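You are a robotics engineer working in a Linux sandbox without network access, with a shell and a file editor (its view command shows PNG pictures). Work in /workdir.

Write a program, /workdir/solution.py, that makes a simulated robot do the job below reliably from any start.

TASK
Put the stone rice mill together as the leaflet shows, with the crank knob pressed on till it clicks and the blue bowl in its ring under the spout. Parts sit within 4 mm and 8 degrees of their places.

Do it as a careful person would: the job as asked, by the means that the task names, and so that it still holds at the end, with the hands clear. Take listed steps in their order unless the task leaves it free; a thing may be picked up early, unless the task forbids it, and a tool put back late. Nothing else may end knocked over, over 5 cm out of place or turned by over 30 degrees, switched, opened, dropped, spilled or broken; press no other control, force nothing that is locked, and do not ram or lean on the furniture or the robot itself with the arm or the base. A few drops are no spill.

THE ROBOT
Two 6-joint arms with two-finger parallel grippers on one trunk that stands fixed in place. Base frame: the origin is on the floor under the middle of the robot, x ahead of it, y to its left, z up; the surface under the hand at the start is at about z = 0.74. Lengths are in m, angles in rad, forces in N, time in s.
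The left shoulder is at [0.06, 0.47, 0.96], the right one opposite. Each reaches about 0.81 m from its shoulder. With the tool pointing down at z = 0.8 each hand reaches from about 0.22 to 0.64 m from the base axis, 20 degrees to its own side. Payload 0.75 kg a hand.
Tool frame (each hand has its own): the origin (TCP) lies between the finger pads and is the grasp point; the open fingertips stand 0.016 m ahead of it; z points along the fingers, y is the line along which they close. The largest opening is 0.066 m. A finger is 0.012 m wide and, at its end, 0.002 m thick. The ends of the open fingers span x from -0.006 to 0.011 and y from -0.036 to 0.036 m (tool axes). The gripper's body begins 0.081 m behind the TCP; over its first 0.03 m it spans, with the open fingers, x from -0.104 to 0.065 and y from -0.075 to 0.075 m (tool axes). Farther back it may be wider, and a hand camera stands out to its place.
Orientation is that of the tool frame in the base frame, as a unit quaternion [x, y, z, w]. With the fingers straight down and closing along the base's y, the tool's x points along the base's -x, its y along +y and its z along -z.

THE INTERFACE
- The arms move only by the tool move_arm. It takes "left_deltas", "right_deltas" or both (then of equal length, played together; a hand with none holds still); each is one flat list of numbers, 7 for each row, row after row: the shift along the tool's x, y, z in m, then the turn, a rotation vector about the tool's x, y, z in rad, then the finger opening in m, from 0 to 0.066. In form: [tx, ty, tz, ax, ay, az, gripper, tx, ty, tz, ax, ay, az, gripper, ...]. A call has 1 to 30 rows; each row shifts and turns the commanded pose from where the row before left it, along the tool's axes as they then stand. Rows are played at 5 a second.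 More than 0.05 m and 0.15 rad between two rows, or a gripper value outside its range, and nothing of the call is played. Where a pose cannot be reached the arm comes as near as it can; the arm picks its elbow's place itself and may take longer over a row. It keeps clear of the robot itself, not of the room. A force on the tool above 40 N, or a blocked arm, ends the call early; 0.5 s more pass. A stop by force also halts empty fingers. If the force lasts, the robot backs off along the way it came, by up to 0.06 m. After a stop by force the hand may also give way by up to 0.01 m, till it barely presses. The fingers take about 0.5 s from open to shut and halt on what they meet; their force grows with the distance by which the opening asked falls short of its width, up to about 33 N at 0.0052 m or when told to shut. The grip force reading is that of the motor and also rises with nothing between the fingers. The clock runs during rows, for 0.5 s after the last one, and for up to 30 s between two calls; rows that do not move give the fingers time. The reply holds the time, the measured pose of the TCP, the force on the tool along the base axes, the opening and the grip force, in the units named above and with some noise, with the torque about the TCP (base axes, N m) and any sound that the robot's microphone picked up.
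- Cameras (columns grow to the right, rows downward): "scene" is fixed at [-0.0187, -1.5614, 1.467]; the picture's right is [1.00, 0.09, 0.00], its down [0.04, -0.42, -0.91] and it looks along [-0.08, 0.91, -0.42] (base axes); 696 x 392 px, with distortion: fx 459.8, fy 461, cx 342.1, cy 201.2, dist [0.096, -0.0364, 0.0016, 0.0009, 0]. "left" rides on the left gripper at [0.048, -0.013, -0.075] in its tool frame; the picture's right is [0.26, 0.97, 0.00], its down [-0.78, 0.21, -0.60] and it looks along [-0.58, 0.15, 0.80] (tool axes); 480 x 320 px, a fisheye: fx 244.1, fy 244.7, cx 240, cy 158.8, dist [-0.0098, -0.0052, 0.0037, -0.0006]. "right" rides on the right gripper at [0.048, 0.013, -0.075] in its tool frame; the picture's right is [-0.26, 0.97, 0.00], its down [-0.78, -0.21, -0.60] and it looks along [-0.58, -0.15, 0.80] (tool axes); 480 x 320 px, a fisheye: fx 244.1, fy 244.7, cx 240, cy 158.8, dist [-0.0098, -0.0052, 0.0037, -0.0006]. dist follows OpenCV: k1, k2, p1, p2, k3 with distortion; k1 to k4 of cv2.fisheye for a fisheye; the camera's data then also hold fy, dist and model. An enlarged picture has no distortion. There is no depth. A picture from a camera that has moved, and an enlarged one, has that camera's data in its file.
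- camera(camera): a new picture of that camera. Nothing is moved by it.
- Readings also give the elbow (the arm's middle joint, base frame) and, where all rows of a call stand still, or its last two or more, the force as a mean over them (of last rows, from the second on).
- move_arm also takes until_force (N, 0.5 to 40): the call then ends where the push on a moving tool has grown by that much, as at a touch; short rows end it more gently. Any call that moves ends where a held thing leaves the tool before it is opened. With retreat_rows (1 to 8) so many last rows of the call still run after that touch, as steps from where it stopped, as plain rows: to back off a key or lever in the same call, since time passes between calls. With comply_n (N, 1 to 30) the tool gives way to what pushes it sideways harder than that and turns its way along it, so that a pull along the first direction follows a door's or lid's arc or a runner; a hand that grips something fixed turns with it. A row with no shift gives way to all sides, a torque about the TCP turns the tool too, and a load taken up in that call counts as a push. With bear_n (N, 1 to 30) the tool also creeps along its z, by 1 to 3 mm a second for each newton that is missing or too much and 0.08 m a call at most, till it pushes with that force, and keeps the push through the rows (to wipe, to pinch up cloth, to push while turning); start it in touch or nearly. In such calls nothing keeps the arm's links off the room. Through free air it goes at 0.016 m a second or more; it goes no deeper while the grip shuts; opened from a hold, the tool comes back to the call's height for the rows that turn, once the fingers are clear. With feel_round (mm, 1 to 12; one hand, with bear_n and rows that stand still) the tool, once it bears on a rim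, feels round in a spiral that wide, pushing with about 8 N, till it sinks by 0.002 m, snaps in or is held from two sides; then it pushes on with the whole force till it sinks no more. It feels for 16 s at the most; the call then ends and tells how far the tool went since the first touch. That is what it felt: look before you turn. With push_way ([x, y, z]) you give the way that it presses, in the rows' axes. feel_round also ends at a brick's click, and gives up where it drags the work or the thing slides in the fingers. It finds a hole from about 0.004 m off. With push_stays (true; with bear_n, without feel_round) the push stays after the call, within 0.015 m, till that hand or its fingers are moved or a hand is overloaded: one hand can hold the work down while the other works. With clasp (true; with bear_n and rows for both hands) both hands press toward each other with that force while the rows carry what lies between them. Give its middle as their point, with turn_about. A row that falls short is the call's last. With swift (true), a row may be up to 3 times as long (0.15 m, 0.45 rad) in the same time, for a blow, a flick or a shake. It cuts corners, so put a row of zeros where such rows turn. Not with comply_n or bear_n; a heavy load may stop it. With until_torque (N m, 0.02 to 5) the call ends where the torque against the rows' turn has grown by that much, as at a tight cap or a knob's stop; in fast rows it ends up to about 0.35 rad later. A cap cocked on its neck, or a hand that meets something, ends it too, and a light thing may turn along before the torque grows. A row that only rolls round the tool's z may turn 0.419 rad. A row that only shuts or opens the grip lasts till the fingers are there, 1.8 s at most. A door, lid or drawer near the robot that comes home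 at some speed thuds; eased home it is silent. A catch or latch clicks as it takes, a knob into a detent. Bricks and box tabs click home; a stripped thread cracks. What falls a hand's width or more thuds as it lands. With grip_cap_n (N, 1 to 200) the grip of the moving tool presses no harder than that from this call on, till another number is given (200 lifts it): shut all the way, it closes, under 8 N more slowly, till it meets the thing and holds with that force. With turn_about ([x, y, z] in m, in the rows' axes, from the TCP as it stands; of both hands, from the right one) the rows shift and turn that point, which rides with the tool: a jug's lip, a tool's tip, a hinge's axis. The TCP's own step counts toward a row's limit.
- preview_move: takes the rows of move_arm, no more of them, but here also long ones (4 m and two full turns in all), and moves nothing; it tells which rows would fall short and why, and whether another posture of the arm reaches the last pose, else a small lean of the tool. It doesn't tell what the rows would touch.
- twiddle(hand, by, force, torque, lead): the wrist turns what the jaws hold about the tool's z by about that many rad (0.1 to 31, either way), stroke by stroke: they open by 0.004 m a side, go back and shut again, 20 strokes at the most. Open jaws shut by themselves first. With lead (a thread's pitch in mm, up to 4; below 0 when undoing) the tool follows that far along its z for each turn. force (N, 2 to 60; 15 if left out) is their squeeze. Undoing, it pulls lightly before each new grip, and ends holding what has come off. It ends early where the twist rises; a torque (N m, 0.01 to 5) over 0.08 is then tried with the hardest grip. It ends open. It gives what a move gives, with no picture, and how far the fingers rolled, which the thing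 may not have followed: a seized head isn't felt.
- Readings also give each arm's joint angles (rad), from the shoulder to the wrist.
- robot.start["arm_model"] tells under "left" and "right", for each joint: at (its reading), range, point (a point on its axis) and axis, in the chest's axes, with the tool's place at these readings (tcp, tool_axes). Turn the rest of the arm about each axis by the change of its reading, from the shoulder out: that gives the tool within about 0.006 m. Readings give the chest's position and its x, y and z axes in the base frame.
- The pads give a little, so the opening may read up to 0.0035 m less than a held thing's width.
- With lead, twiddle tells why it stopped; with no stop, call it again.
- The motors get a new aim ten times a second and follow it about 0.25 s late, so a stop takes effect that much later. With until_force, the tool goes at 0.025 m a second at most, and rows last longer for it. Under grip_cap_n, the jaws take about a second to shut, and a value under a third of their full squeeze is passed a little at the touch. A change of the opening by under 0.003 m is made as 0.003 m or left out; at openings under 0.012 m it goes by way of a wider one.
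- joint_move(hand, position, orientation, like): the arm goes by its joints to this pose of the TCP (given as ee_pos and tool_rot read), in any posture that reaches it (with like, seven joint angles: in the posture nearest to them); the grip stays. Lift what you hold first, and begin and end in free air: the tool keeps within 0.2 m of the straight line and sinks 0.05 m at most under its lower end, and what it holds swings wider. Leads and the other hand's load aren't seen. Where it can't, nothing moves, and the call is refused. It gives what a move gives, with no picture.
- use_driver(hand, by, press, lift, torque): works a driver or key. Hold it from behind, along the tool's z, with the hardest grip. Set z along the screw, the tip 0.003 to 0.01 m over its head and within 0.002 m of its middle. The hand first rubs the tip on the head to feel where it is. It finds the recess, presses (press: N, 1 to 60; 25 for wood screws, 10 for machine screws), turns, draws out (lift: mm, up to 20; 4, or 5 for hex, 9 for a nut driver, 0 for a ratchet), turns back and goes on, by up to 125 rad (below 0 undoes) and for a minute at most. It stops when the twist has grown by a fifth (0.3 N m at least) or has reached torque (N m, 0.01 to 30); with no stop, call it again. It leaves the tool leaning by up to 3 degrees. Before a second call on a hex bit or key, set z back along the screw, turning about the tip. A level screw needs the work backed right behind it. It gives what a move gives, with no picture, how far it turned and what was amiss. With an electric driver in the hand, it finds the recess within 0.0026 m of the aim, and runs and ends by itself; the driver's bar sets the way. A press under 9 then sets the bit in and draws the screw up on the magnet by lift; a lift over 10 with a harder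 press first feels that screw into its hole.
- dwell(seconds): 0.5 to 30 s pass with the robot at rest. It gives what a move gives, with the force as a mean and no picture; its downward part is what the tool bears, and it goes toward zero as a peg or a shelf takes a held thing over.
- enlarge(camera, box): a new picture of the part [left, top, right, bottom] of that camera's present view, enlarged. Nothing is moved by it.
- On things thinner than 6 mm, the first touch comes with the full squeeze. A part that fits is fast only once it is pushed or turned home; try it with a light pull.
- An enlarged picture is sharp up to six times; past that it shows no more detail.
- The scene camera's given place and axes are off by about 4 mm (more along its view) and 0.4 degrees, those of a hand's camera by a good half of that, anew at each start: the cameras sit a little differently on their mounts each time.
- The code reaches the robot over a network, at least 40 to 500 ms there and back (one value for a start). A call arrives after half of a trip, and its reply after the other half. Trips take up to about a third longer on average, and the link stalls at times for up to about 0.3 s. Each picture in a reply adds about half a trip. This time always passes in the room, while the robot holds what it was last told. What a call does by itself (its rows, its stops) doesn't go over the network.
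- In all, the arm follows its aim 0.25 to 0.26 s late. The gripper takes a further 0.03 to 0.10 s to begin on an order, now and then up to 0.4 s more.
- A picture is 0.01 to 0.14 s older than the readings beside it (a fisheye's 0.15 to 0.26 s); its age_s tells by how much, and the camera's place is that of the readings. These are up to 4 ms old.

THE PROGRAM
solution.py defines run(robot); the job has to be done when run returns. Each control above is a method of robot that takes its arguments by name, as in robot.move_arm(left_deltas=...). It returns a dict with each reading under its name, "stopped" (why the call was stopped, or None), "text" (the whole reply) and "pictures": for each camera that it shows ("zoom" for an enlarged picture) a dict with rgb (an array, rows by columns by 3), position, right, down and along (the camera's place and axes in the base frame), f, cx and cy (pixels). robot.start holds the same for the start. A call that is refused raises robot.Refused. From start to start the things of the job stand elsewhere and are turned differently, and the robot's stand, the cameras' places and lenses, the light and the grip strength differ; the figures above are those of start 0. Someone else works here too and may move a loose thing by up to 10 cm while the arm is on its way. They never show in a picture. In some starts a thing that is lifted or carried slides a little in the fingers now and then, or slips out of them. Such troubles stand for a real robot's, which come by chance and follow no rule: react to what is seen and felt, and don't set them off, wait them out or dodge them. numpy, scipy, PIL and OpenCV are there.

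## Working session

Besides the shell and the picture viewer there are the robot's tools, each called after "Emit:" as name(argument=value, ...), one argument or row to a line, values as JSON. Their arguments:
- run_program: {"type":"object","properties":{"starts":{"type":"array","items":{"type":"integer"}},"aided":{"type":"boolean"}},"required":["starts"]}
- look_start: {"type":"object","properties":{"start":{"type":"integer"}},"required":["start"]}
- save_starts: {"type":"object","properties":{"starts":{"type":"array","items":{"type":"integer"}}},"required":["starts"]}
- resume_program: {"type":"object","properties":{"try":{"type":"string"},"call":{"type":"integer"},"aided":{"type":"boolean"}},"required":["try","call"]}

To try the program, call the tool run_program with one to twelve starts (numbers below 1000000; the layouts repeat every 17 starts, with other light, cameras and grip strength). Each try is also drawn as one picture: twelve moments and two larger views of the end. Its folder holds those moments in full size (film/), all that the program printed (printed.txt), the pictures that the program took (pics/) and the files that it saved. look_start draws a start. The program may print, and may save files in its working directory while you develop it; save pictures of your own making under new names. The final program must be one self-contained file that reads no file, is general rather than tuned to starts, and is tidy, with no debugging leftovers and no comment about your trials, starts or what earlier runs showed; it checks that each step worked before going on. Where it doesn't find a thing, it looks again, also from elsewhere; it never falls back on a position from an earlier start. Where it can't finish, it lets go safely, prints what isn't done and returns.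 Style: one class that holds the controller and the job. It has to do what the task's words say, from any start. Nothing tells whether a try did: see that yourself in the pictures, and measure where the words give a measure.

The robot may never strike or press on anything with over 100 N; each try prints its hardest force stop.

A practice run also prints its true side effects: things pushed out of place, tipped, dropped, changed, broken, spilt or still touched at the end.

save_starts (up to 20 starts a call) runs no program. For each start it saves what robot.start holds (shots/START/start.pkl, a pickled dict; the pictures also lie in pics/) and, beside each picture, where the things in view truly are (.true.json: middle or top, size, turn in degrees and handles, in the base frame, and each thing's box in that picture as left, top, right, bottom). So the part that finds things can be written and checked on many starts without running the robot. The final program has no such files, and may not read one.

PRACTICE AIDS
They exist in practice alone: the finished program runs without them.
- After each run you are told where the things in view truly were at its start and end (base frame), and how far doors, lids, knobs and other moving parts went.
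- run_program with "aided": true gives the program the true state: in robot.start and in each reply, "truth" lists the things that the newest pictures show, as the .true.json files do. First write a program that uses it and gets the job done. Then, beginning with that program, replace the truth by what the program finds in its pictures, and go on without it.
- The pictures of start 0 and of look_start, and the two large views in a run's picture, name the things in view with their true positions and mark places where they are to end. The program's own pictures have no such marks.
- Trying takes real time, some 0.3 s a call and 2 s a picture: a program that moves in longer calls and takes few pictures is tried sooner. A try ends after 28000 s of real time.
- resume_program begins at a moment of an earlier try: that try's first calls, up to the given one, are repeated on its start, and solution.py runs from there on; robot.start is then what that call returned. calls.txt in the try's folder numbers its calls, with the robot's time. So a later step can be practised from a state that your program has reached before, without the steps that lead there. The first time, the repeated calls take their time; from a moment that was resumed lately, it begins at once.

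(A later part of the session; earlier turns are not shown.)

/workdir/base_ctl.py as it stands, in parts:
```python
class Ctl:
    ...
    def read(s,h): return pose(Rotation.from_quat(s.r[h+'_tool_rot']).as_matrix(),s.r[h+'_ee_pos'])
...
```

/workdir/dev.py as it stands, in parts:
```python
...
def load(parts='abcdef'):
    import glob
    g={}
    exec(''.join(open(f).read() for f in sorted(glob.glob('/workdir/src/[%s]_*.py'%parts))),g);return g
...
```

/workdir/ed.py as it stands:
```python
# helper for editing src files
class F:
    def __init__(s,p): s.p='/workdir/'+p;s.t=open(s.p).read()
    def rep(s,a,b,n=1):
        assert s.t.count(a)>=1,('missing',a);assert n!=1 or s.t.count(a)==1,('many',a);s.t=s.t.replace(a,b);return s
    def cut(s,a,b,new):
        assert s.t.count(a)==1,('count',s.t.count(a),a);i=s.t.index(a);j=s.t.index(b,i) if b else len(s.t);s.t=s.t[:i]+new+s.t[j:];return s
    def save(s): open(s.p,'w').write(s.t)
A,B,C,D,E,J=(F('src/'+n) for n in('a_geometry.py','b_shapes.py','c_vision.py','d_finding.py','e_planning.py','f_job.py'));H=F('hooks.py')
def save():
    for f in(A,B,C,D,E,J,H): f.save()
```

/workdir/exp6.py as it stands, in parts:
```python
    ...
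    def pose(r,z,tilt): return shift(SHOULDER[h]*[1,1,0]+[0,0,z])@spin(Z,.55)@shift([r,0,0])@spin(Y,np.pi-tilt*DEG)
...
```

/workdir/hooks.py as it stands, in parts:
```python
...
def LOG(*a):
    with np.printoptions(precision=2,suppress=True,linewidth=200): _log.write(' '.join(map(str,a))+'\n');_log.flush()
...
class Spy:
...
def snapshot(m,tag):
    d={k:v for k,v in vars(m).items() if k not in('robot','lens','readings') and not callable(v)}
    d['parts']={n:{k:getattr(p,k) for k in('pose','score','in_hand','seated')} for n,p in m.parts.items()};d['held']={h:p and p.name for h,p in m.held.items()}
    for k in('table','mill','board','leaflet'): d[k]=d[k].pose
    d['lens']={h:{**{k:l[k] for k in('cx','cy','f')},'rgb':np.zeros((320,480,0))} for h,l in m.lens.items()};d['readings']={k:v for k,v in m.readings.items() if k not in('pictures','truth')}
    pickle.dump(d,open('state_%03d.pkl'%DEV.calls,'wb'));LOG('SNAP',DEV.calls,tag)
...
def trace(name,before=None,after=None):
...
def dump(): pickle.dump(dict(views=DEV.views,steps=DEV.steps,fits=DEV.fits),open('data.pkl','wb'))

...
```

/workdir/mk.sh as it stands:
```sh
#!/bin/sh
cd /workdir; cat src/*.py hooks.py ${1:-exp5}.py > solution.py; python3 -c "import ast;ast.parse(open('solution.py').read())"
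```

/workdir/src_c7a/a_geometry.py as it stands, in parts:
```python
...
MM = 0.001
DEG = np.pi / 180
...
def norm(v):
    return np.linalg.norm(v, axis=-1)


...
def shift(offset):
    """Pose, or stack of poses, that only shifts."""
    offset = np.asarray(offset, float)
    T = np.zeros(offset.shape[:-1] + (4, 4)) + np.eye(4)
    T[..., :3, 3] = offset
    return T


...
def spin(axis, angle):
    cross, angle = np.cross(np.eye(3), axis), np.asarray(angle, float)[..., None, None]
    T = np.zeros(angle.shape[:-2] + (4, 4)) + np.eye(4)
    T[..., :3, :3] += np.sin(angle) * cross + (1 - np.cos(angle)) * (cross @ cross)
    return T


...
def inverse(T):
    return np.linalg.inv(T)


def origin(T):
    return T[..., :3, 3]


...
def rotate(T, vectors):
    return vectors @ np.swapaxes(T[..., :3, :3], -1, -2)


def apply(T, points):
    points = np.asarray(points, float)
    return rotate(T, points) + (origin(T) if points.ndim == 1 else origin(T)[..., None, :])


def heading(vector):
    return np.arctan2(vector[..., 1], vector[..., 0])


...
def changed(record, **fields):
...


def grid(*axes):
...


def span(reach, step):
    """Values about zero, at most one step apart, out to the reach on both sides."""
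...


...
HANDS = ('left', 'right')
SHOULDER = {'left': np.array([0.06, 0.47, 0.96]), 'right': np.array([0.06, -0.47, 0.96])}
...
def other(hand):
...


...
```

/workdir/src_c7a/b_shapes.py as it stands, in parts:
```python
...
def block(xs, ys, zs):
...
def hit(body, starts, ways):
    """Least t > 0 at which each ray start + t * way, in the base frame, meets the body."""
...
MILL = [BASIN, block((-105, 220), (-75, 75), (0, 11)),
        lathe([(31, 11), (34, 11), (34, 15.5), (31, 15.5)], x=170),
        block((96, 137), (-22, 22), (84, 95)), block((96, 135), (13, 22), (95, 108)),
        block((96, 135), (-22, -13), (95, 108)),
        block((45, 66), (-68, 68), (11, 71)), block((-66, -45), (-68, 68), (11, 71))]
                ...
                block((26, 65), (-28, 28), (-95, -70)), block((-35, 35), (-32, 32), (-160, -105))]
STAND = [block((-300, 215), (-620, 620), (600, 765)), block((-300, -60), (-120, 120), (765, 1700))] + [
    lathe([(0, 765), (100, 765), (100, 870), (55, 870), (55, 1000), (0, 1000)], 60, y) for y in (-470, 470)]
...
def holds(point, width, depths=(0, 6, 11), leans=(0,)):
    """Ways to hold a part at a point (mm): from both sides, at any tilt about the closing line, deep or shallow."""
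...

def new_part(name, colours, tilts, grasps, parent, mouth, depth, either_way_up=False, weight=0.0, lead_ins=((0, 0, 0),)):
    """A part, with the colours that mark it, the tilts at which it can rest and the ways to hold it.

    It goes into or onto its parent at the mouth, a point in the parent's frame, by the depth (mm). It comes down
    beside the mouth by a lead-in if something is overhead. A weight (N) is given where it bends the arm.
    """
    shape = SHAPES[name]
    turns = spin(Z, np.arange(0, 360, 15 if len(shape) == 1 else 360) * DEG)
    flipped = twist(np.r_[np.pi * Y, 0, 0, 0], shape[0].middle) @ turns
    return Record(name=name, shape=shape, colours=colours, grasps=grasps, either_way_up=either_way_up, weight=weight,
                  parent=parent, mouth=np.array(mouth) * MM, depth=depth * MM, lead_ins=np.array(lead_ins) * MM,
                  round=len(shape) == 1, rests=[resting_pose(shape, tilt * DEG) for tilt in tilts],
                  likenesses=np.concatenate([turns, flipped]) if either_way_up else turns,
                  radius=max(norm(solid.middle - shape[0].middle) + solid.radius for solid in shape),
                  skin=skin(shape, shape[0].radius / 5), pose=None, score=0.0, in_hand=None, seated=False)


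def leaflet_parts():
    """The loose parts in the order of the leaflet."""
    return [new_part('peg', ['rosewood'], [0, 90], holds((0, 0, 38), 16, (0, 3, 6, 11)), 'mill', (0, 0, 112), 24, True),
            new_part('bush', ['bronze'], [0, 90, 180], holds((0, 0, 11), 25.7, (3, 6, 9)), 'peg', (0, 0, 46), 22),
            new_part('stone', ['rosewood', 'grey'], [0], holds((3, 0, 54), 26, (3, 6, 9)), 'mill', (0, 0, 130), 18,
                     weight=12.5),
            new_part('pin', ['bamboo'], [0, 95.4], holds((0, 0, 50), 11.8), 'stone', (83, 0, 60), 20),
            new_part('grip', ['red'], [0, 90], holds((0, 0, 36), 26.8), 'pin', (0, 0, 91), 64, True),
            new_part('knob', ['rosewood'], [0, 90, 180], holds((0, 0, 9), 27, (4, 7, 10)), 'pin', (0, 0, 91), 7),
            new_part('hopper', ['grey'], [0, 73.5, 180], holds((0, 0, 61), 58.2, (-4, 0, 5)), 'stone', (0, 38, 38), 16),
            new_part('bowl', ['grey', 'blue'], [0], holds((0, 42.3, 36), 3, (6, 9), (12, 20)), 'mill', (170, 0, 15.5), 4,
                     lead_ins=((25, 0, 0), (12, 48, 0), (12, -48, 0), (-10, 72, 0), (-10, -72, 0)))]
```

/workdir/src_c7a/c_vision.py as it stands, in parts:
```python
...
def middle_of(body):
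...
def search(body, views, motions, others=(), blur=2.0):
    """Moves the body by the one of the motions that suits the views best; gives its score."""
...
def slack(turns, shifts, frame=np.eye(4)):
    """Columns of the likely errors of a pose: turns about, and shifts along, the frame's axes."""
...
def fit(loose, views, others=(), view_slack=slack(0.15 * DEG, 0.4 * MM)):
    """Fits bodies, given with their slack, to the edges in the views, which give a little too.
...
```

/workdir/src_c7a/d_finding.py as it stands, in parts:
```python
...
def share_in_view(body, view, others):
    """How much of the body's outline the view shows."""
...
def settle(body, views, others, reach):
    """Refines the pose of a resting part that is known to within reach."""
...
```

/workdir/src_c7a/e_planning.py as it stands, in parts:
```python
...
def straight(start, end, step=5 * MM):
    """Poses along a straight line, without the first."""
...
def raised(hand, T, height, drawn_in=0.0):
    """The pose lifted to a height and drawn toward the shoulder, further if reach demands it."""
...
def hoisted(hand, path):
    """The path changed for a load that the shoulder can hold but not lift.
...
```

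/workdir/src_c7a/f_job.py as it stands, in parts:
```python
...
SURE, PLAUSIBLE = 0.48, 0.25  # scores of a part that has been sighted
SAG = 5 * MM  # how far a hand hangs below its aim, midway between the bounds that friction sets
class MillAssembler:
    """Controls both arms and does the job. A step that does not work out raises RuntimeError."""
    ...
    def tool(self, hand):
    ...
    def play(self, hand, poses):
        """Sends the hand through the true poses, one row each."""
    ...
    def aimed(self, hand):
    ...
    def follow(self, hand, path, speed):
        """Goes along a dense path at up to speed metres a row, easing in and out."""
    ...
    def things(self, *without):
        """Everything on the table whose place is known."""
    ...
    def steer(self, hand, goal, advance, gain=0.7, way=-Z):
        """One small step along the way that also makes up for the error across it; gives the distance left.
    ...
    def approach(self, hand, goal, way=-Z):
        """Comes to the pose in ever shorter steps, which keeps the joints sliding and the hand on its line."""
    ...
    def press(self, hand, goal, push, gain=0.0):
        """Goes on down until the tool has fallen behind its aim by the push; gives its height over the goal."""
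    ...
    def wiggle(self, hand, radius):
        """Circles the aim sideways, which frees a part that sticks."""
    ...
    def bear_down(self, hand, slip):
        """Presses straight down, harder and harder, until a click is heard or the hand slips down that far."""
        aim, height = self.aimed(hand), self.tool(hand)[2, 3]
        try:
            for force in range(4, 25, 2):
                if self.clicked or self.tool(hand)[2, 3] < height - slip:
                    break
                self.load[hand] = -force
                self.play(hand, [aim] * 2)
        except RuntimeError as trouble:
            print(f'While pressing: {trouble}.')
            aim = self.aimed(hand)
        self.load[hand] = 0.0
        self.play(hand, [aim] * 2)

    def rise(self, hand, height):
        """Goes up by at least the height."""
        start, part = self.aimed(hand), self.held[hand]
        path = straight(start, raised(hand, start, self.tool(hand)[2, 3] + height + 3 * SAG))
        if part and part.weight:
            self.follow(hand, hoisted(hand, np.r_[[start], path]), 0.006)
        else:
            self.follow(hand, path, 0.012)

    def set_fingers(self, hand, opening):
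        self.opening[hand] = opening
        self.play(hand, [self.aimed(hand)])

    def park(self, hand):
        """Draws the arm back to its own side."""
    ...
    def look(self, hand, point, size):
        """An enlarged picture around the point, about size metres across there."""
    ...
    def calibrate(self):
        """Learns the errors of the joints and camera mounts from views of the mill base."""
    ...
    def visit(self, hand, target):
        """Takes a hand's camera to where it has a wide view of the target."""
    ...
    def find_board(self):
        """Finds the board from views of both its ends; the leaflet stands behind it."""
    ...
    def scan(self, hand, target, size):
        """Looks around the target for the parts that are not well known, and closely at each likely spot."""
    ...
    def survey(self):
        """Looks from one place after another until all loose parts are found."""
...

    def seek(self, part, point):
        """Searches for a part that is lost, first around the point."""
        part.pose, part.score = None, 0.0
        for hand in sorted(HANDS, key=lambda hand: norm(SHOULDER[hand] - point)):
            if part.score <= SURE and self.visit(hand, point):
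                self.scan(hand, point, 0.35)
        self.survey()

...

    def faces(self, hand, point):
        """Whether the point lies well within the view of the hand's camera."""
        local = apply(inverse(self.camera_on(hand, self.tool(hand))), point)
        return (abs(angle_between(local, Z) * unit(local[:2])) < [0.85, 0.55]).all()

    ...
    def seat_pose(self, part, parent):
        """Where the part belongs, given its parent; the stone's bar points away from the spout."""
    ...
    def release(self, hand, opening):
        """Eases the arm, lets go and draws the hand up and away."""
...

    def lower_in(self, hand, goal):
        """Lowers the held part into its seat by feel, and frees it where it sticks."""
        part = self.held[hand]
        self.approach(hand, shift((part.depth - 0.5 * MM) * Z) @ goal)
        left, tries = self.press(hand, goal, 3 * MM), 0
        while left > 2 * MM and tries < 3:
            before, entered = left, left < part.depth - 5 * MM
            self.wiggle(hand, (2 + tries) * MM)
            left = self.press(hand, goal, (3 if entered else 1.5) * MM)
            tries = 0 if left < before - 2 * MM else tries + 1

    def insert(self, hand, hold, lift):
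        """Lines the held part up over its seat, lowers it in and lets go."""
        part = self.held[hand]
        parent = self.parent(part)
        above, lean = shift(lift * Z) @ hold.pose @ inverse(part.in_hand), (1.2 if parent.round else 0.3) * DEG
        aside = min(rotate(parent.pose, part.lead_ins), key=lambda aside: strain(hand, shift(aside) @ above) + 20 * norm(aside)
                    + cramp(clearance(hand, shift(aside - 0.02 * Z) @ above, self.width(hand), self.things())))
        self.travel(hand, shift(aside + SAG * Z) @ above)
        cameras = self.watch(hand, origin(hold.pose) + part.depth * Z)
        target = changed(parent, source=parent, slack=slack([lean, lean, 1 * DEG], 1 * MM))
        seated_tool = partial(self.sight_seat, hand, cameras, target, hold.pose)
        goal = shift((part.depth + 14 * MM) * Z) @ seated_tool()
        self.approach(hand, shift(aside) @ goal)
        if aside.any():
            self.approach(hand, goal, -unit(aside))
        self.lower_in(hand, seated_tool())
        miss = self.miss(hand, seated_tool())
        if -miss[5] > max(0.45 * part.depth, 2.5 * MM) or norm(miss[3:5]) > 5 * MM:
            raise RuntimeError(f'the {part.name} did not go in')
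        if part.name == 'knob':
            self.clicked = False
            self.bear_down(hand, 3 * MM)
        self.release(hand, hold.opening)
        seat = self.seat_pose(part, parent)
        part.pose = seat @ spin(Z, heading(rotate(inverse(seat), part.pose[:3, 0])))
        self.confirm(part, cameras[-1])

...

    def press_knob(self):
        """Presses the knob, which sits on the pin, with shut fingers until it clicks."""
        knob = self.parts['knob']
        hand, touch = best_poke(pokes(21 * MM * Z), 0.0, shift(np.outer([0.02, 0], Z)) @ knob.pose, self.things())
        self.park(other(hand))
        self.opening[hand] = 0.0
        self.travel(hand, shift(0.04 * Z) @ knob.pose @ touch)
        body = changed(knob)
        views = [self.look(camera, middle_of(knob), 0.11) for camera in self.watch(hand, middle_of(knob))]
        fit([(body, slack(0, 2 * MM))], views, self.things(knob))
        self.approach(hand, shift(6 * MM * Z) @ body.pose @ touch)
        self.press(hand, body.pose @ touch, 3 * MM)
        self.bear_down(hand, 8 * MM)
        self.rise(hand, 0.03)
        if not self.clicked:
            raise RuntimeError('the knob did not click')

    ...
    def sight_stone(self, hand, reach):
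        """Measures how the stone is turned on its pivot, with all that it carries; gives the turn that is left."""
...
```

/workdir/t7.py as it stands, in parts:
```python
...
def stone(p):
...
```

View /tmp/a.png

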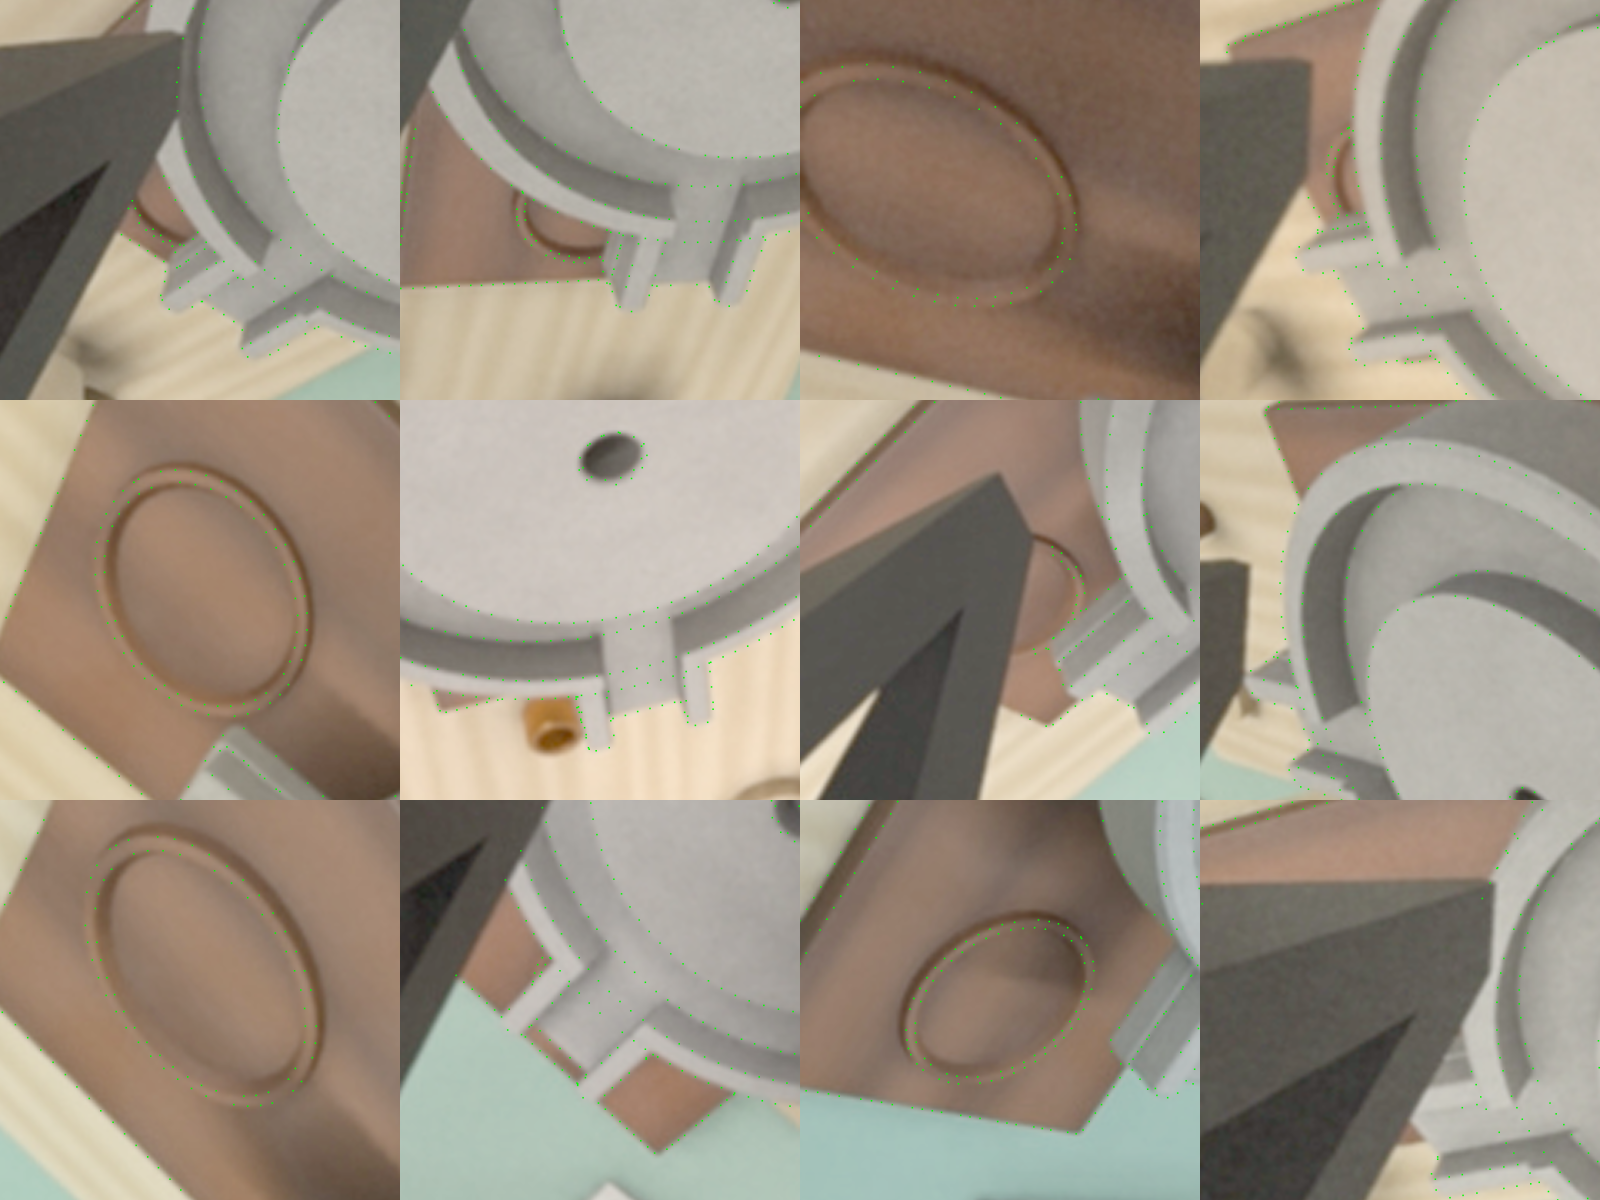

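```bash
cd /workdir && diff -rq src src_c7a; cat > /tmp/e1.py <<'EOF'
from ed import *
# shapes
B.rep("holds((0, 0, 61), 58.2, (-4, 0, 5)), 'stone', (0, 38, 38), 16)","holds((0, 0, 61), 57, (-4, 0, 5)), 'stone', (0, 38, 38), 14)")
B.rep("block((-300, 215), (-620, 620), (600, 765))","block((-300, 215), (-620, 620), (600, 772))")
B.rep("""def new_part(name, colours, tilts, grasps, parent, mouth, depth, either_way_up=False, weight=0.0, lead_ins=((0, 0, 0),)):""",
"""def new_part(name, colours, tilts, grasps, parent, mouth, depth, either_way_up=False, weight=0.0, has_play=False,
             lead_ins=((0, 0, 0),)):""")
B.rep("""                  round=len(shape) == 1, rests=""","""                  has_play=has_play, round=len(shape) == 1, rests=""")
B.rep("""                     lead_ins=((25, 0, 0),""","""                     has_play=True, lead_ins=((25, 0, 0),""")
# rise
J.cut('''    def rise(self, hand, height):''','''    def set_fingers''','''    def rise(self, hand, height):
        """Goes up by at least the height, or as far as the mill leaves room over the held part."""
        start, part = self.aimed(hand), self.held[hand]
        if part:
            points = apply(self.tool(hand) @ part.in_hand, part.skin)
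            top = points[points[:, 2] > points[:, 2].max() - 5 * MM]
            height = min(height, hit(self.mill, top, Z + 0 * top).min() - 4 * SAG)
        path = straight(start, raised(hand, start, self.tool(hand)[2, 3] + height + 3 * SAG))
        if part and part.weight:
            self.follow(hand, hoisted(hand, np.r_[[start], path]), 0.006)
        else:
            self.follow(hand, path, 0.012)

''')
J.rep('''        self.load[hand] = 0.0
        self.play(hand, [shift(2 * MM * Z) @ tool] * 2)
''','''        if self.load[hand] or self.aimed(hand)[2, 3] < tool[2, 3]:
            self.load[hand] = 0.0
            self.play(hand, [shift(2 * MM * Z) @ tool] * 2)
''')
J.cut('''    def lower_in(self''','''    def insert(self''','''    def lower_in(self, hand, goal):
        """Lowers the held part into its seat by feel, and frees it where it sticks."""
        part = self.held[hand]
        self.approach(hand, shift((part.depth - 0.5 * MM) * Z) @ goal)
        left, tries = self.press(hand, goal, 3 * MM, 0.6 * part.has_play), 0
        while left > 2 * MM and tries < 3:
            before, entered = left, left < part.depth - 3 * MM
            self.wiggle(hand, (2 + tries) * MM)
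            left = self.press(hand, goal, (4 + tries if entered else 1.5) * MM, 0.6 * part.has_play)
            tries = 0 if left < before - 2 * MM else tries + 1

    def centre(self, hand, seated_tool):
        """Slides a part that has play in its seat to the middle of it."""
        for _ in range(4):
            goal = seated_tool()
            if norm(self.miss(hand, goal)[3:5]) < 1 * MM:
                return
            for _ in range(10):
                if norm(self.miss(hand, goal)[3:5]) > 0.5 * MM:
                    self.steer(hand, goal, 0.0, 0.5)

''')
J.cut('''        miss = self.miss(hand, seated_tool())
''','''    def press_knob''','''        if part.has_play:
            self.centre(hand, seated_tool)
        miss = self.miss(hand, seated_tool())
        if -miss[5] > max(0.45 * part.depth, 2.5 * MM) or norm(miss[3:5]) > 5 * MM:
            raise RuntimeError(f'the {part.name} did not go in')
        if part.name == 'knob':
            self.clicked = False
            self.bear_down(hand, 3 * MM)
        self.release(hand, hold.opening)
        self.confirm(part, cameras)
        if not part.seated:
            raise RuntimeError(f'the {part.name} did not stay in its seat')

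    def confirm(self, part, cameras):
        """Looks for the part at its seat. It counts as lost if it is not there, and as seated if it is home."""
        parent, others = changed(self.parent(part)), self.things(part, self.parent(part))
        home = self.seat_pose(part, parent)
        home = home @ spin(Z, heading(rotate(inverse(home), part.pose[:3, 0])))
        body = changed(part, pose=home)
        views = [self.look(camera, apply(parent.pose, part.mouth), 3 * part.radius + 0.06) for camera in cameras]
        aside = span((6 if part.has_play else 3) * MM, 1 * MM)
        search(body, views, shift(grid(aside, aside, np.arange(-3 * MM, part.depth + 3 * MM, 1 * MM))), [parent, *others])
        fit([(body, slack(1 * DEG, 1 * MM)), (parent, slack(0.5 * DEG, 1 * MM))], views, others)
        off = origin(body.pose) - origin(self.seat_pose(part, parent))
        part.score = float(body.match > 0.45)
        part.seated = body.match > 0.45 and off[2] < 3.5 * MM and norm(off[:2]) < (2.5 if part.has_play else 4) * MM
        part.pose = home if part.seated else body.pose

''')
J.cut('''    def seek(self''','''    def faces(self''','''    def seek(self, part):
        """Searches for a part that is lost, first around its last known place."""
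        point = middle_of(part)
        near_seat = norm(origin(part.pose) - origin(self.seat_pose(part, self.parent(part)))) < part.depth + 0.03
        for hand in sorted(HANDS, key=lambda hand: norm(SHOULDER[hand] - point)):
            if self.visit(hand, point):
                if near_seat and part.pose is not None:
                    self.confirm(part, [hand])
                if part.score <= SURE:
                    part.pose = None if part.score == 0 else part.pose
                    self.scan(hand, point, 0.35)
                if part.score > SURE:
                    break
        self.survey()

    def review(self):
        """Makes sure, from where the arms are parked, that the loose parts are still where they were."""
        for hand in HANDS:
            self.park(hand)
        for part in self.parts.values():
            if part.pose is None or part.seated:
                continue
            point, others = middle_of(part), self.things(part)
            hand = 'left' if point[1] > -0.03 else 'right'
            if part.score and self.faces(hand, point):
                view, body = self.look(hand, point, 3 * part.radius + 0.05), changed(part)
                if share_in_view(part, view, others) > 0.7:
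                    settle(body, [view], others, 8 * MM)
                    part.score = float(body.score > PLAUSIBLE)
        self.survey()

''')
save()
EOF
echo "not applied yet"; grep -n "seek\|survey\|\.score" src/f_job.py
```

```text
not applied yet
343:            if part.score > SURE:
345:            known = [body for body in self.parts.values() if body.score > SURE] + [self.mill]
350:                rivals = [rival for rival in self.parts.values() if rival is part or rival.score <= SURE
353:                           key=lambda body: body.score)
354:                if best.score > max(PLAUSIBLE, self.parts[best.name].score):
355:                    self.parts[best.name].pose, self.parts[best.name].score = best.pose, best.score
356:                if part.score > SURE:
359:    def survey(self):
366:            if all(part.score > (SURE if number < 12 else PLAUSIBLE) for part in self.parts.values()):
374:            part.score = 1.0
382:        if body.score < SURE:
384:        if body.score > PLAUSIBLE:
387:            self.seek(part, point)
389:    def seek(self, part, point):
391:        part.pose, part.score = None, 0.0
393:            if part.score <= SURE and self.visit(hand, point):
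395:        self.survey()
401:        self.survey()
409:                    if body.score < PLAUSIBLE:
410:                        self.seek(part, point)
747:            part.pose, part.score = None, 0.0
```

```bash
cd /workdir && python3 - <<'EOF'
t=open('/tmp/e1.py').read()
i=t.index("J.cut('''    def seek(self'''")
t=t[:i]+'''
J.cut("""    def seek(self""","""    def faces(self""",\'\'\'    def seek(self, part):
        """Searches for a part that is lost, first around its last known place."""
        point, parent, part.score = middle_of(part), self.parent(part), 0.0
        at_seat = parent.seated and norm(origin(part.pose) - apply(parent.pose, part.mouth)) < 0.04 + part.depth
        for hand in sorted(HANDS, key=lambda hand: norm(SHOULDER[hand] - point)):
            if part.score <= SURE and self.visit(hand, point):
                if at_seat:
                    self.confirm(part, [hand])
                self.scan(hand, point, 0.35)
        self.survey()

    def review(self):
        """Makes sure, from where the arms are parked, that the loose parts are still where they were."""
        for hand in HANDS:
            self.park(hand)
        for part in self.parts.values():
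            if part.pose is not None and not part.seated and not (part.score and self.seems_in_place(part)):
                self.seek(part)
        self.survey()

    def seems_in_place(self, part):
        """False if the nearer hand's camera has a good view of the part's place and does not see it there."""
        point, others, body = middle_of(part), self.things(part), changed(part)
        hand = 'left' if point[1] > -0.03 else 'right'
        if self.faces(hand, point):
            view = self.look(hand, point, 3 * part.radius + 0.05)
            if share_in_view(part, view, others) > 0.7:
                settle(body, [view], others, 8 * MM)
        return body.score > PLAUSIBLE

\'\'\')
J.rep("            self.seek(part, point)\\n","            self.seek(part)\\n")
J.rep("""            if part.pose is None:
                raise RuntimeError(f'the {part.name} was not found')""","""            if part.score <= PLAUSIBLE:
                raise RuntimeError(f'the {part.name} was not found')""")
J.rep("            part.pose, part.score = None, 0.0\\n","            part.score = 0.0\\n")
J.rep("Record(shape=MILL, pose=None, round=False)","Record(shape=MILL, pose=None, round=False, seated=True)")
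J.rep("""        wide, height = self.look(hand, target, size), self.mill.pose[2, 3]
        for part in sorted(""","""        if all(part.score > SURE for part in self.parts.values()):
            return
        wide, height = self.look(hand, target, size), self.mill.pose[2, 3]
        for part in sorted(""")
J.rep("        part.pose = home if part.seated else body.pose\\n","        part.pose = body.pose if part.score and not part.seated else home\\n")
# push_bar
J.rep("        for _ in range(3 if watched else 1):\\n","        for _ in range(12):\\n")
J.rep("""            if watched:
                self.sight_stone(other(hand), 12 * DEG)
                aim = done + np.clip(angle - heading(rotate(inverse(start), stone.pose[:3, 0])), -12 * DEG, 12 * DEG)
""","""            if watched:
                self.sight_stone(other(hand), 12 * DEG)
            left = sign * (angle - heading(rotate(inverse(start), stone.pose[:3, 0])))
            if not watched or left < 0.6 * DEG or sign * (aim - done) > 0.3 * DEG:
                break
            aim = done + sign * min(left if left < 2 * DEG else 0.7 * left, 12 * DEG)
""")
J.rep("partial(self.turn_stone, 1.2 * DEG)","partial(self.turn_stone, 1.3 * DEG)")
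H.rep("trace('seek',lambda m,p,x:LOG('  SEEK',p.name,x))","trace('seek',lambda m,p:LOG('  SEEK',p.name,middle_of(p)))")
H.rep("m.mill=Record(shape=MILL,pose=d['mill'])","m.mill=Record(shape=MILL,pose=d['mill'],round=False,seated=True)")
H.rep("((origin(b.pose)-origin(m.seat_pose(p,par)))*1e3).round(1))","((origin(b.pose)-origin(m.seat_pose(p,par)))*1e3).round(1),p.seated)")
save()
'''
open('/tmp/e1.py','w').write(t)
EOF
cp /tmp/e1.py e1.py && python3 e1.py && rm e1.py
cat > exp10.py <<'EOF'

def run(robot):
    m=MillAssembler(Spy(robot))
    try:
        m.calibrate();m.find_board();LOG('t',m.readings['time']);m.review();LOG('t',m.readings['time']);m.review();LOG('t',m.readings['time'])
    except Exception: LOG(traceback.format_exc()[-700:])
    dump();snapshot(m,'end')
EOF
./mk.sh exp10
```

```text
(no output)
```

Emit:
run_program(
  starts=[0,1,2,3,4,5,6,7,8],
)

```text
start 0: the program ran to its end; ended at 139 s after 95 calls; force stops 0; side effects: none; picture: runs/030_start0/film.png
truly, at the start (base frame, m): mill base middle [0.482, -0.097, 0.808], turned -89.0 degrees; pivot peg middle [0.476, -0.524, 0.748], turned -7.0 degrees; bronze bush middle [0.401, -0.327, 0.761], turned -45.0 degrees; top stone middle [0.43, 0.173, 0.782], turned 87.0 degrees; crank pin middle [0.274, -0.318, 0.797], turned 160.0 degrees; crank grip middle [0.323, 0.091, 0.779], turned -126.0 degrees; rice hopper middle [0.516, -0.376, 0.785], turned 49.0 degrees; small blue bowl middle [0.304, -0.102, 0.773], turned -178.0 degrees; crank knob middle [0.311, 0.319, 0.762], turned 133.0 degrees; mill board middle [0.441, -0.071, 0.753], turned -89.0 degrees
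truly, at the end (base frame, m): mill base middle [0.482, -0.097, 0.808], turned -89.0 degrees; pivot peg middle [0.476, -0.524, 0.748], turned -7.0 degrees; bronze bush middle [0.401, -0.327, 0.761], turned -45.0 degrees; top stone middle [0.43, 0.173, 0.782], turned 87.0 degrees; crank pin middle [0.274, -0.318, 0.797], turned 160.0 degrees; crank grip middle [0.323, 0.091, 0.779], turned -126.0 degrees; rice hopper middle [0.516, -0.376, 0.785], turned 49.0 degrees; small blue bowl middle [0.304, -0.102, 0.773], turned -178.0 degrees; crank knob middle [0.311, 0.319, 0.762], turned 133.0 degrees

start 1: the program ran to its end; ended at 157 s after 127 calls; force stops 0; side effects: none; picture: runs/030_start1/film.png
truly, at the start (base frame, m): mill base middle [0.487, -0.098, 0.808], turned -91.0 degrees; pivot peg middle [0.289, -0.532, 0.748], turned -174.0 degrees; bronze bush middle [0.455, -0.376, 0.761], turned -82.0 degrees; top stone middle [0.498, 0.247, 0.782], turned 74.0 degrees; crank pin middle [0.268, -0.451, 0.797], turned 9.0 degrees; crank grip middle [0.38, 0.11, 0.779], turned 147.0 degrees; rice hopper middle [0.605, -0.324, 0.785], turned 81.0 degrees; small blue bowl middle [0.309, -0.052, 0.773], turned -179.0 degrees; crank knob middle [0.358, 0.279, 0.762], turned -154.0 degrees; mill board middle [0.448, -0.07, 0.753], turned -91.0 degrees
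truly, at the end (base frame, m): mill base middle [0.487, -0.098, 0.808], turned -91.0 degrees; pivot peg middle [0.289, -0.532, 0.748], turned -174.0 degrees; bronze bush middle [0.455, -0.376, 0.761], turned -82.0 degrees; top stone middle [0.498, 0.247, 0.782], turned 74.0 degrees; crank pin middle [0.268, -0.451, 0.797], turned 9.0 degrees; crank grip middle [0.38, 0.11, 0.779], turned 147.0 degrees; rice hopper middle [0.605, -0.324, 0.785], turned 81.0 degrees; small blue bowl middle [0.309, -0.052, 0.773], turned -179.0 degrees; crank knob middle [0.358, 0.279, 0.762], turned -154.0 degrees

start 2: the program ran to its end; ended at 164 s after 98 calls; force stops 0; side effects: none; picture: runs/030_start2/film.png
truly, at the start (base frame, m): mill base middle [0.525, 0.074, 0.808], turned -164.0 degrees; pivot peg middle [0.562, -0.365, 0.748], turned 178.0 degrees; bronze bush middle [0.478, -0.249, 0.761], turned -91.0 degrees; top stone middle [0.657, 0.38, 0.782], turned 63.0 degrees; crank pin middle [0.363, -0.3, 0.785], turned -140.0 degrees; crank grip middle [0.497, 0.267, 0.779], turned -14.0 degrees; rice hopper middle [0.698, -0.18, 0.785], turned -126.0 degrees; small blue bowl middle [0.396, -0.168, 0.774], turned -103.0 degrees; crank knob middle [0.49, 0.457, 0.762], turned -13.0 degrees; mill board middle [0.551, 0.078, 0.753], turned -90.0 degrees
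truly, at the end (base frame, m): mill base middle [0.525, 0.074, 0.808], turned -164.0 degrees; pivot peg middle [0.562, -0.365, 0.748], turned 178.0 degrees; bronze bush middle [0.478, -0.249, 0.761], turned -91.0 degrees; top stone middle [0.657, 0.38, 0.782], turned 63.0 degrees; crank pin middle [0.363, -0.3, 0.785], turned -140.0 degrees; crank grip middle [0.497, 0.267, 0.779], turned -14.0 degrees; rice hopper middle [0.698, -0.18, 0.785], turned -126.0 degrees; small blue bowl middle [0.396, -0.168, 0.774], turned -103.0 degrees; crank knob middle [0.49, 0.457, 0.762], turned -13.0 degrees; purple puto pack middle [0.546, -0.635, 0.762], turned 3.0 degrees

start 3: the program ran to its end; ended at 154 s after 96 calls; force stops 0; side effects: none; picture: runs/030_start3/film.png
truly, at the start (base frame, m): mill base middle [0.534, -0.09, 0.808], turned -92.0 degrees; pivot peg middle [0.491, -0.275, 0.775], turned -26.0 degrees; bronze bush middle [0.401, -0.402, 0.761], turned -110.0 degrees; top stone middle [0.499, 0.164, 0.782], turned -11.0 degrees; crank pin middle [0.429, -0.295, 0.797], turned -77.0 degrees; crank grip middle [0.351, 0.154, 0.779], turned 26.0 degrees; rice hopper middle [0.578, -0.344, 0.785], turned -124.0 degrees; small blue bowl middle [0.342, -0.172, 0.773], turned -121.0 degrees; crank knob middle [0.332, 0.227, 0.762], turned -29.0 degrees; mill board middle [0.495, -0.061, 0.753], turned -92.0 degrees
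truly, at the end (base frame, m): mill base middle [0.534, -0.09, 0.808], turned -92.0 degrees; pivot peg middle [0.491, -0.275, 0.775], turned -26.0 degrees; bronze bush middle [0.401, -0.402, 0.761], turned -110.0 degrees; top stone middle [0.499, 0.164, 0.782], turned -11.0 degrees; crank pin middle [0.429, -0.295, 0.797], turned -77.0 degrees; crank grip middle [0.351, 0.154, 0.779], turned 26.0 degrees; rice hopper middle [0.578, -0.344, 0.785], turned -124.0 degrees; small blue bowl middle [0.342, -0.172, 0.773], turned -121.0 degrees; crank knob middle [0.332, 0.227, 0.762], turned -29.0 degrees

start 4: the program ran to its end; ended at 157 s after 141 calls; force stops 0; side effects: none; picture: runs/030_start4/film.png
truly, at the start (base frame, m): mill base middle [0.492, 0.074, 0.808], turned -91.0 degrees; pivot peg middle [0.366, -0.223, 0.775], turned 30.0 degrees; bronze bush middle [0.299, -0.254, 0.761], turned 115.0 degrees; top stone middle [0.546, 0.342, 0.782], turned -83.0 degrees; crank pin middle [0.376, -0.279, 0.797], turned 21.0 degrees; crank grip middle [0.322, 0.176, 0.779], turned 125.0 degrees; rice hopper middle [0.659, -0.24, 0.761], turned 86.0 degrees; small blue bowl middle [0.323, -0.001, 0.773], turned 96.0 degrees; crank knob middle [0.303, 0.113, 0.762], turned -76.0 degrees; mill board middle [0.452, 0.103, 0.753], turned -91.0 degrees
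truly, at the end (base frame, m): mill base middle [0.492, 0.074, 0.808], turned -91.0 degrees; pivot peg middle [0.366, -0.223, 0.775], turned 30.0 degrees; bronze bush middle [0.299, -0.254, 0.761], turned 115.0 degrees; top stone middle [0.546, 0.342, 0.782], turned -83.0 degrees; crank pin middle [0.376, -0.279, 0.797], turned 21.0 degrees; crank grip middle [0.322, 0.176, 0.779], turned 125.0 degrees; rice hopper middle [0.659, -0.24, 0.761], turned 86.0 degrees; small blue bowl middle [0.323, -0.001, 0.773], turned 96.0 degrees; crank knob middle [0.303, 0.113, 0.762], turned -76.0 degrees; purple puto pack middle [0.446, -0.585, 0.762], turned 3.0 degrees

start 5: the program ran to its end; ended at 160 s after 103 calls; force stops 0; side effects: none; picture: runs/030_start5/film.png
truly, at the start (base frame, m): mill base middle [0.54, -0.031, 0.808], turned -89.0 degrees; pivot peg middle [0.374, -0.383, 0.775], turned 169.0 degrees; bronze bush middle [0.444, -0.448, 0.753], turned 0.0 degrees; top stone middle [0.587, 0.281, 0.782], turned -32.0 degrees; crank pin middle [0.429, -0.24, 0.797], turned 19.0 degrees; crank grip middle [0.355, 0.255, 0.779], turned 15.0 degrees; rice hopper middle [0.56, -0.368, 0.785], turned 117.0 degrees; small blue bowl middle [0.339, -0.065, 0.773], turned 115.0 degrees; crank knob middle [0.327, 0.128, 0.762], turned -54.0 degrees; mill board middle [0.5, -0.004, 0.753], turned -89.0 degrees
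truly, at the end (base frame, m): mill base middle [0.54, -0.031, 0.808], turned -89.0 degrees; pivot peg middle [0.374, -0.383, 0.775], turned 169.0 degrees; bronze bush middle [0.444, -0.448, 0.753], turned 0.0 degrees; top stone middle [0.587, 0.281, 0.782], turned -32.0 degrees; crank pin middle [0.429, -0.24, 0.797], turned 19.0 degrees; crank grip middle [0.355, 0.255, 0.779], turned 15.0 degrees; rice hopper middle [0.56, -0.368, 0.785], turned 117.0 degrees; small blue bowl middle [0.339, -0.065, 0.773], turned 115.0 degrees; crank knob middle [0.327, 0.128, 0.762], turned -54.0 degrees

start 6: the program ran to its end; ended at 147 s after 101 calls; force stops 0; side effects: none; picture: runs/030_start6/film.png
truly, at the start (base frame, m): mill base middle [0.533, 0.054, 0.808], turned -89.0 degrees; pivot peg middle [0.349, 0.104, 0.775], turned 2.0 degrees; bronze bush middle [0.543, -0.186, 0.761], turned 163.0 degrees; top stone middle [0.562, 0.378, 0.782], turned -98.0 degrees; crank pin middle [0.417, -0.325, 0.797], turned -3.0 degrees; crank grip middle [0.423, 0.376, 0.779], turned 95.0 degrees; rice hopper middle [0.692, -0.184, 0.773], turned 109.0 degrees; small blue bowl middle [0.337, 0.005, 0.773], turned -2.0 degrees; crank knob middle [0.429, 0.435, 0.762], turned -15.0 degrees; mill board middle [0.492, 0.08, 0.753], turned -89.0 degrees
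truly, at the end (base frame, m): mill base middle [0.533, 0.054, 0.808], turned -89.0 degrees; pivot peg middle [0.349, 0.104, 0.775], turned 2.0 degrees; top stone middle [0.562, 0.378, 0.782], turned -98.0 degrees; crank pin middle [0.417, -0.325, 0.797], turned -3.0 degrees; crank grip middle [0.423, 0.376, 0.779], turned 95.0 degrees; rice hopper middle [0.692, -0.184, 0.773], turned 109.0 degrees; small blue bowl middle [0.337, 0.005, 0.773], turned -2.0 degrees; crank knob middle [0.429, 0.435, 0.762], turned -15.0 degrees; purple puto pack middle [0.496, -0.635, 0.762], turned 3.0 degrees

start 7: the program ran to its end; ended at 142 s after 94 calls; force stops 0; side effects: none; picture: runs/030_start7/film.png
truly, at the start (base frame, m): mill base middle [0.586, 0.006, 0.808], turned -93.0 degrees; pivot peg middle [0.389, -0.24, 0.775], turned -138.0 degrees; bronze bush middle [0.588, -0.386, 0.761], turned -54.0 degrees; top stone middle [0.638, 0.265, 0.782], turned 167.0 degrees; crank pin middle [0.422, -0.387, 0.785], turned 12.0 degrees; crank grip middle [0.46, 0.185, 0.779], turned 20.0 degrees; rice hopper middle [0.663, -0.26, 0.785], turned -167.0 degrees; small blue bowl middle [0.393, -0.101, 0.773], turned 146.0 degrees; crank knob middle [0.472, 0.358, 0.762], turned -93.0 degrees; mill board middle [0.548, 0.036, 0.753], turned -93.0 degrees
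truly, at the end (base frame, m): mill base middle [0.586, 0.006, 0.808], turned -93.0 degrees; pivot peg middle [0.389, -0.24, 0.775], turned -138.0 degrees; bronze bush middle [0.588, -0.386, 0.761], turned -54.0 degrees; top stone middle [0.638, 0.265, 0.782], turned 167.0 degrees; crank pin middle [0.422, -0.387, 0.785], turned 12.0 degrees; crank grip middle [0.46, 0.185, 0.779], turned 20.0 degrees; rice hopper middle [0.663, -0.26, 0.785], turned -167.0 degrees; small blue bowl middle [0.393, -0.101, 0.773], turned 146.0 degrees; crank knob middle [0.472, 0.358, 0.762], turned -93.0 degrees

start 8: the program ran to its end; ended at 138 s after 100 calls; force stops 0; side effects: none; picture: runs/030_start8/film.png
truly, at the start (base frame, m): mill base middle [0.541, -0.149, 0.808], turned -90.0 degrees; pivot peg middle [0.544, -0.527, 0.775], turned -76.0 degrees; bronze bush middle [0.511, -0.342, 0.761], turned 60.0 degrees; top stone middle [0.503, 0.164, 0.782], turned 101.0 degrees; crank pin middle [0.331, -0.367, 0.797], turned 113.0 degrees; crank grip middle [0.354, -0.029, 0.779], turned -155.0 degrees; rice hopper middle [0.645, -0.484, 0.785], turned 20.0 degrees; small blue bowl middle [0.326, -0.27, 0.773], turned 89.0 degrees; crank knob middle [0.35, 0.22, 0.762], turned -59.0 degrees; mill board middle [0.501, -0.122, 0.753], turned -90.0 degrees
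truly, at the end (base frame, m): mill base middle [0.541, -0.149, 0.808], turned -90.0 degrees; pivot peg middle [0.544, -0.527, 0.775], turned -76.0 degrees; bronze bush middle [0.511, -0.342, 0.761], turned 60.0 degrees; top stone middle [0.503, 0.164, 0.782], turned 101.0 degrees; crank pin middle [0.331, -0.367, 0.797], turned 113.0 degrees; crank grip middle [0.354, -0.029, 0.779], turned -155.0 degrees; rice hopper middle [0.645, -0.484, 0.785], turned 20.0 degrees; small blue bowl middle [0.326, -0.27, 0.773], turned 89.0 degrees; crank knob middle [0.35, 0.22, 0.762], turned -59.0 degrees
```

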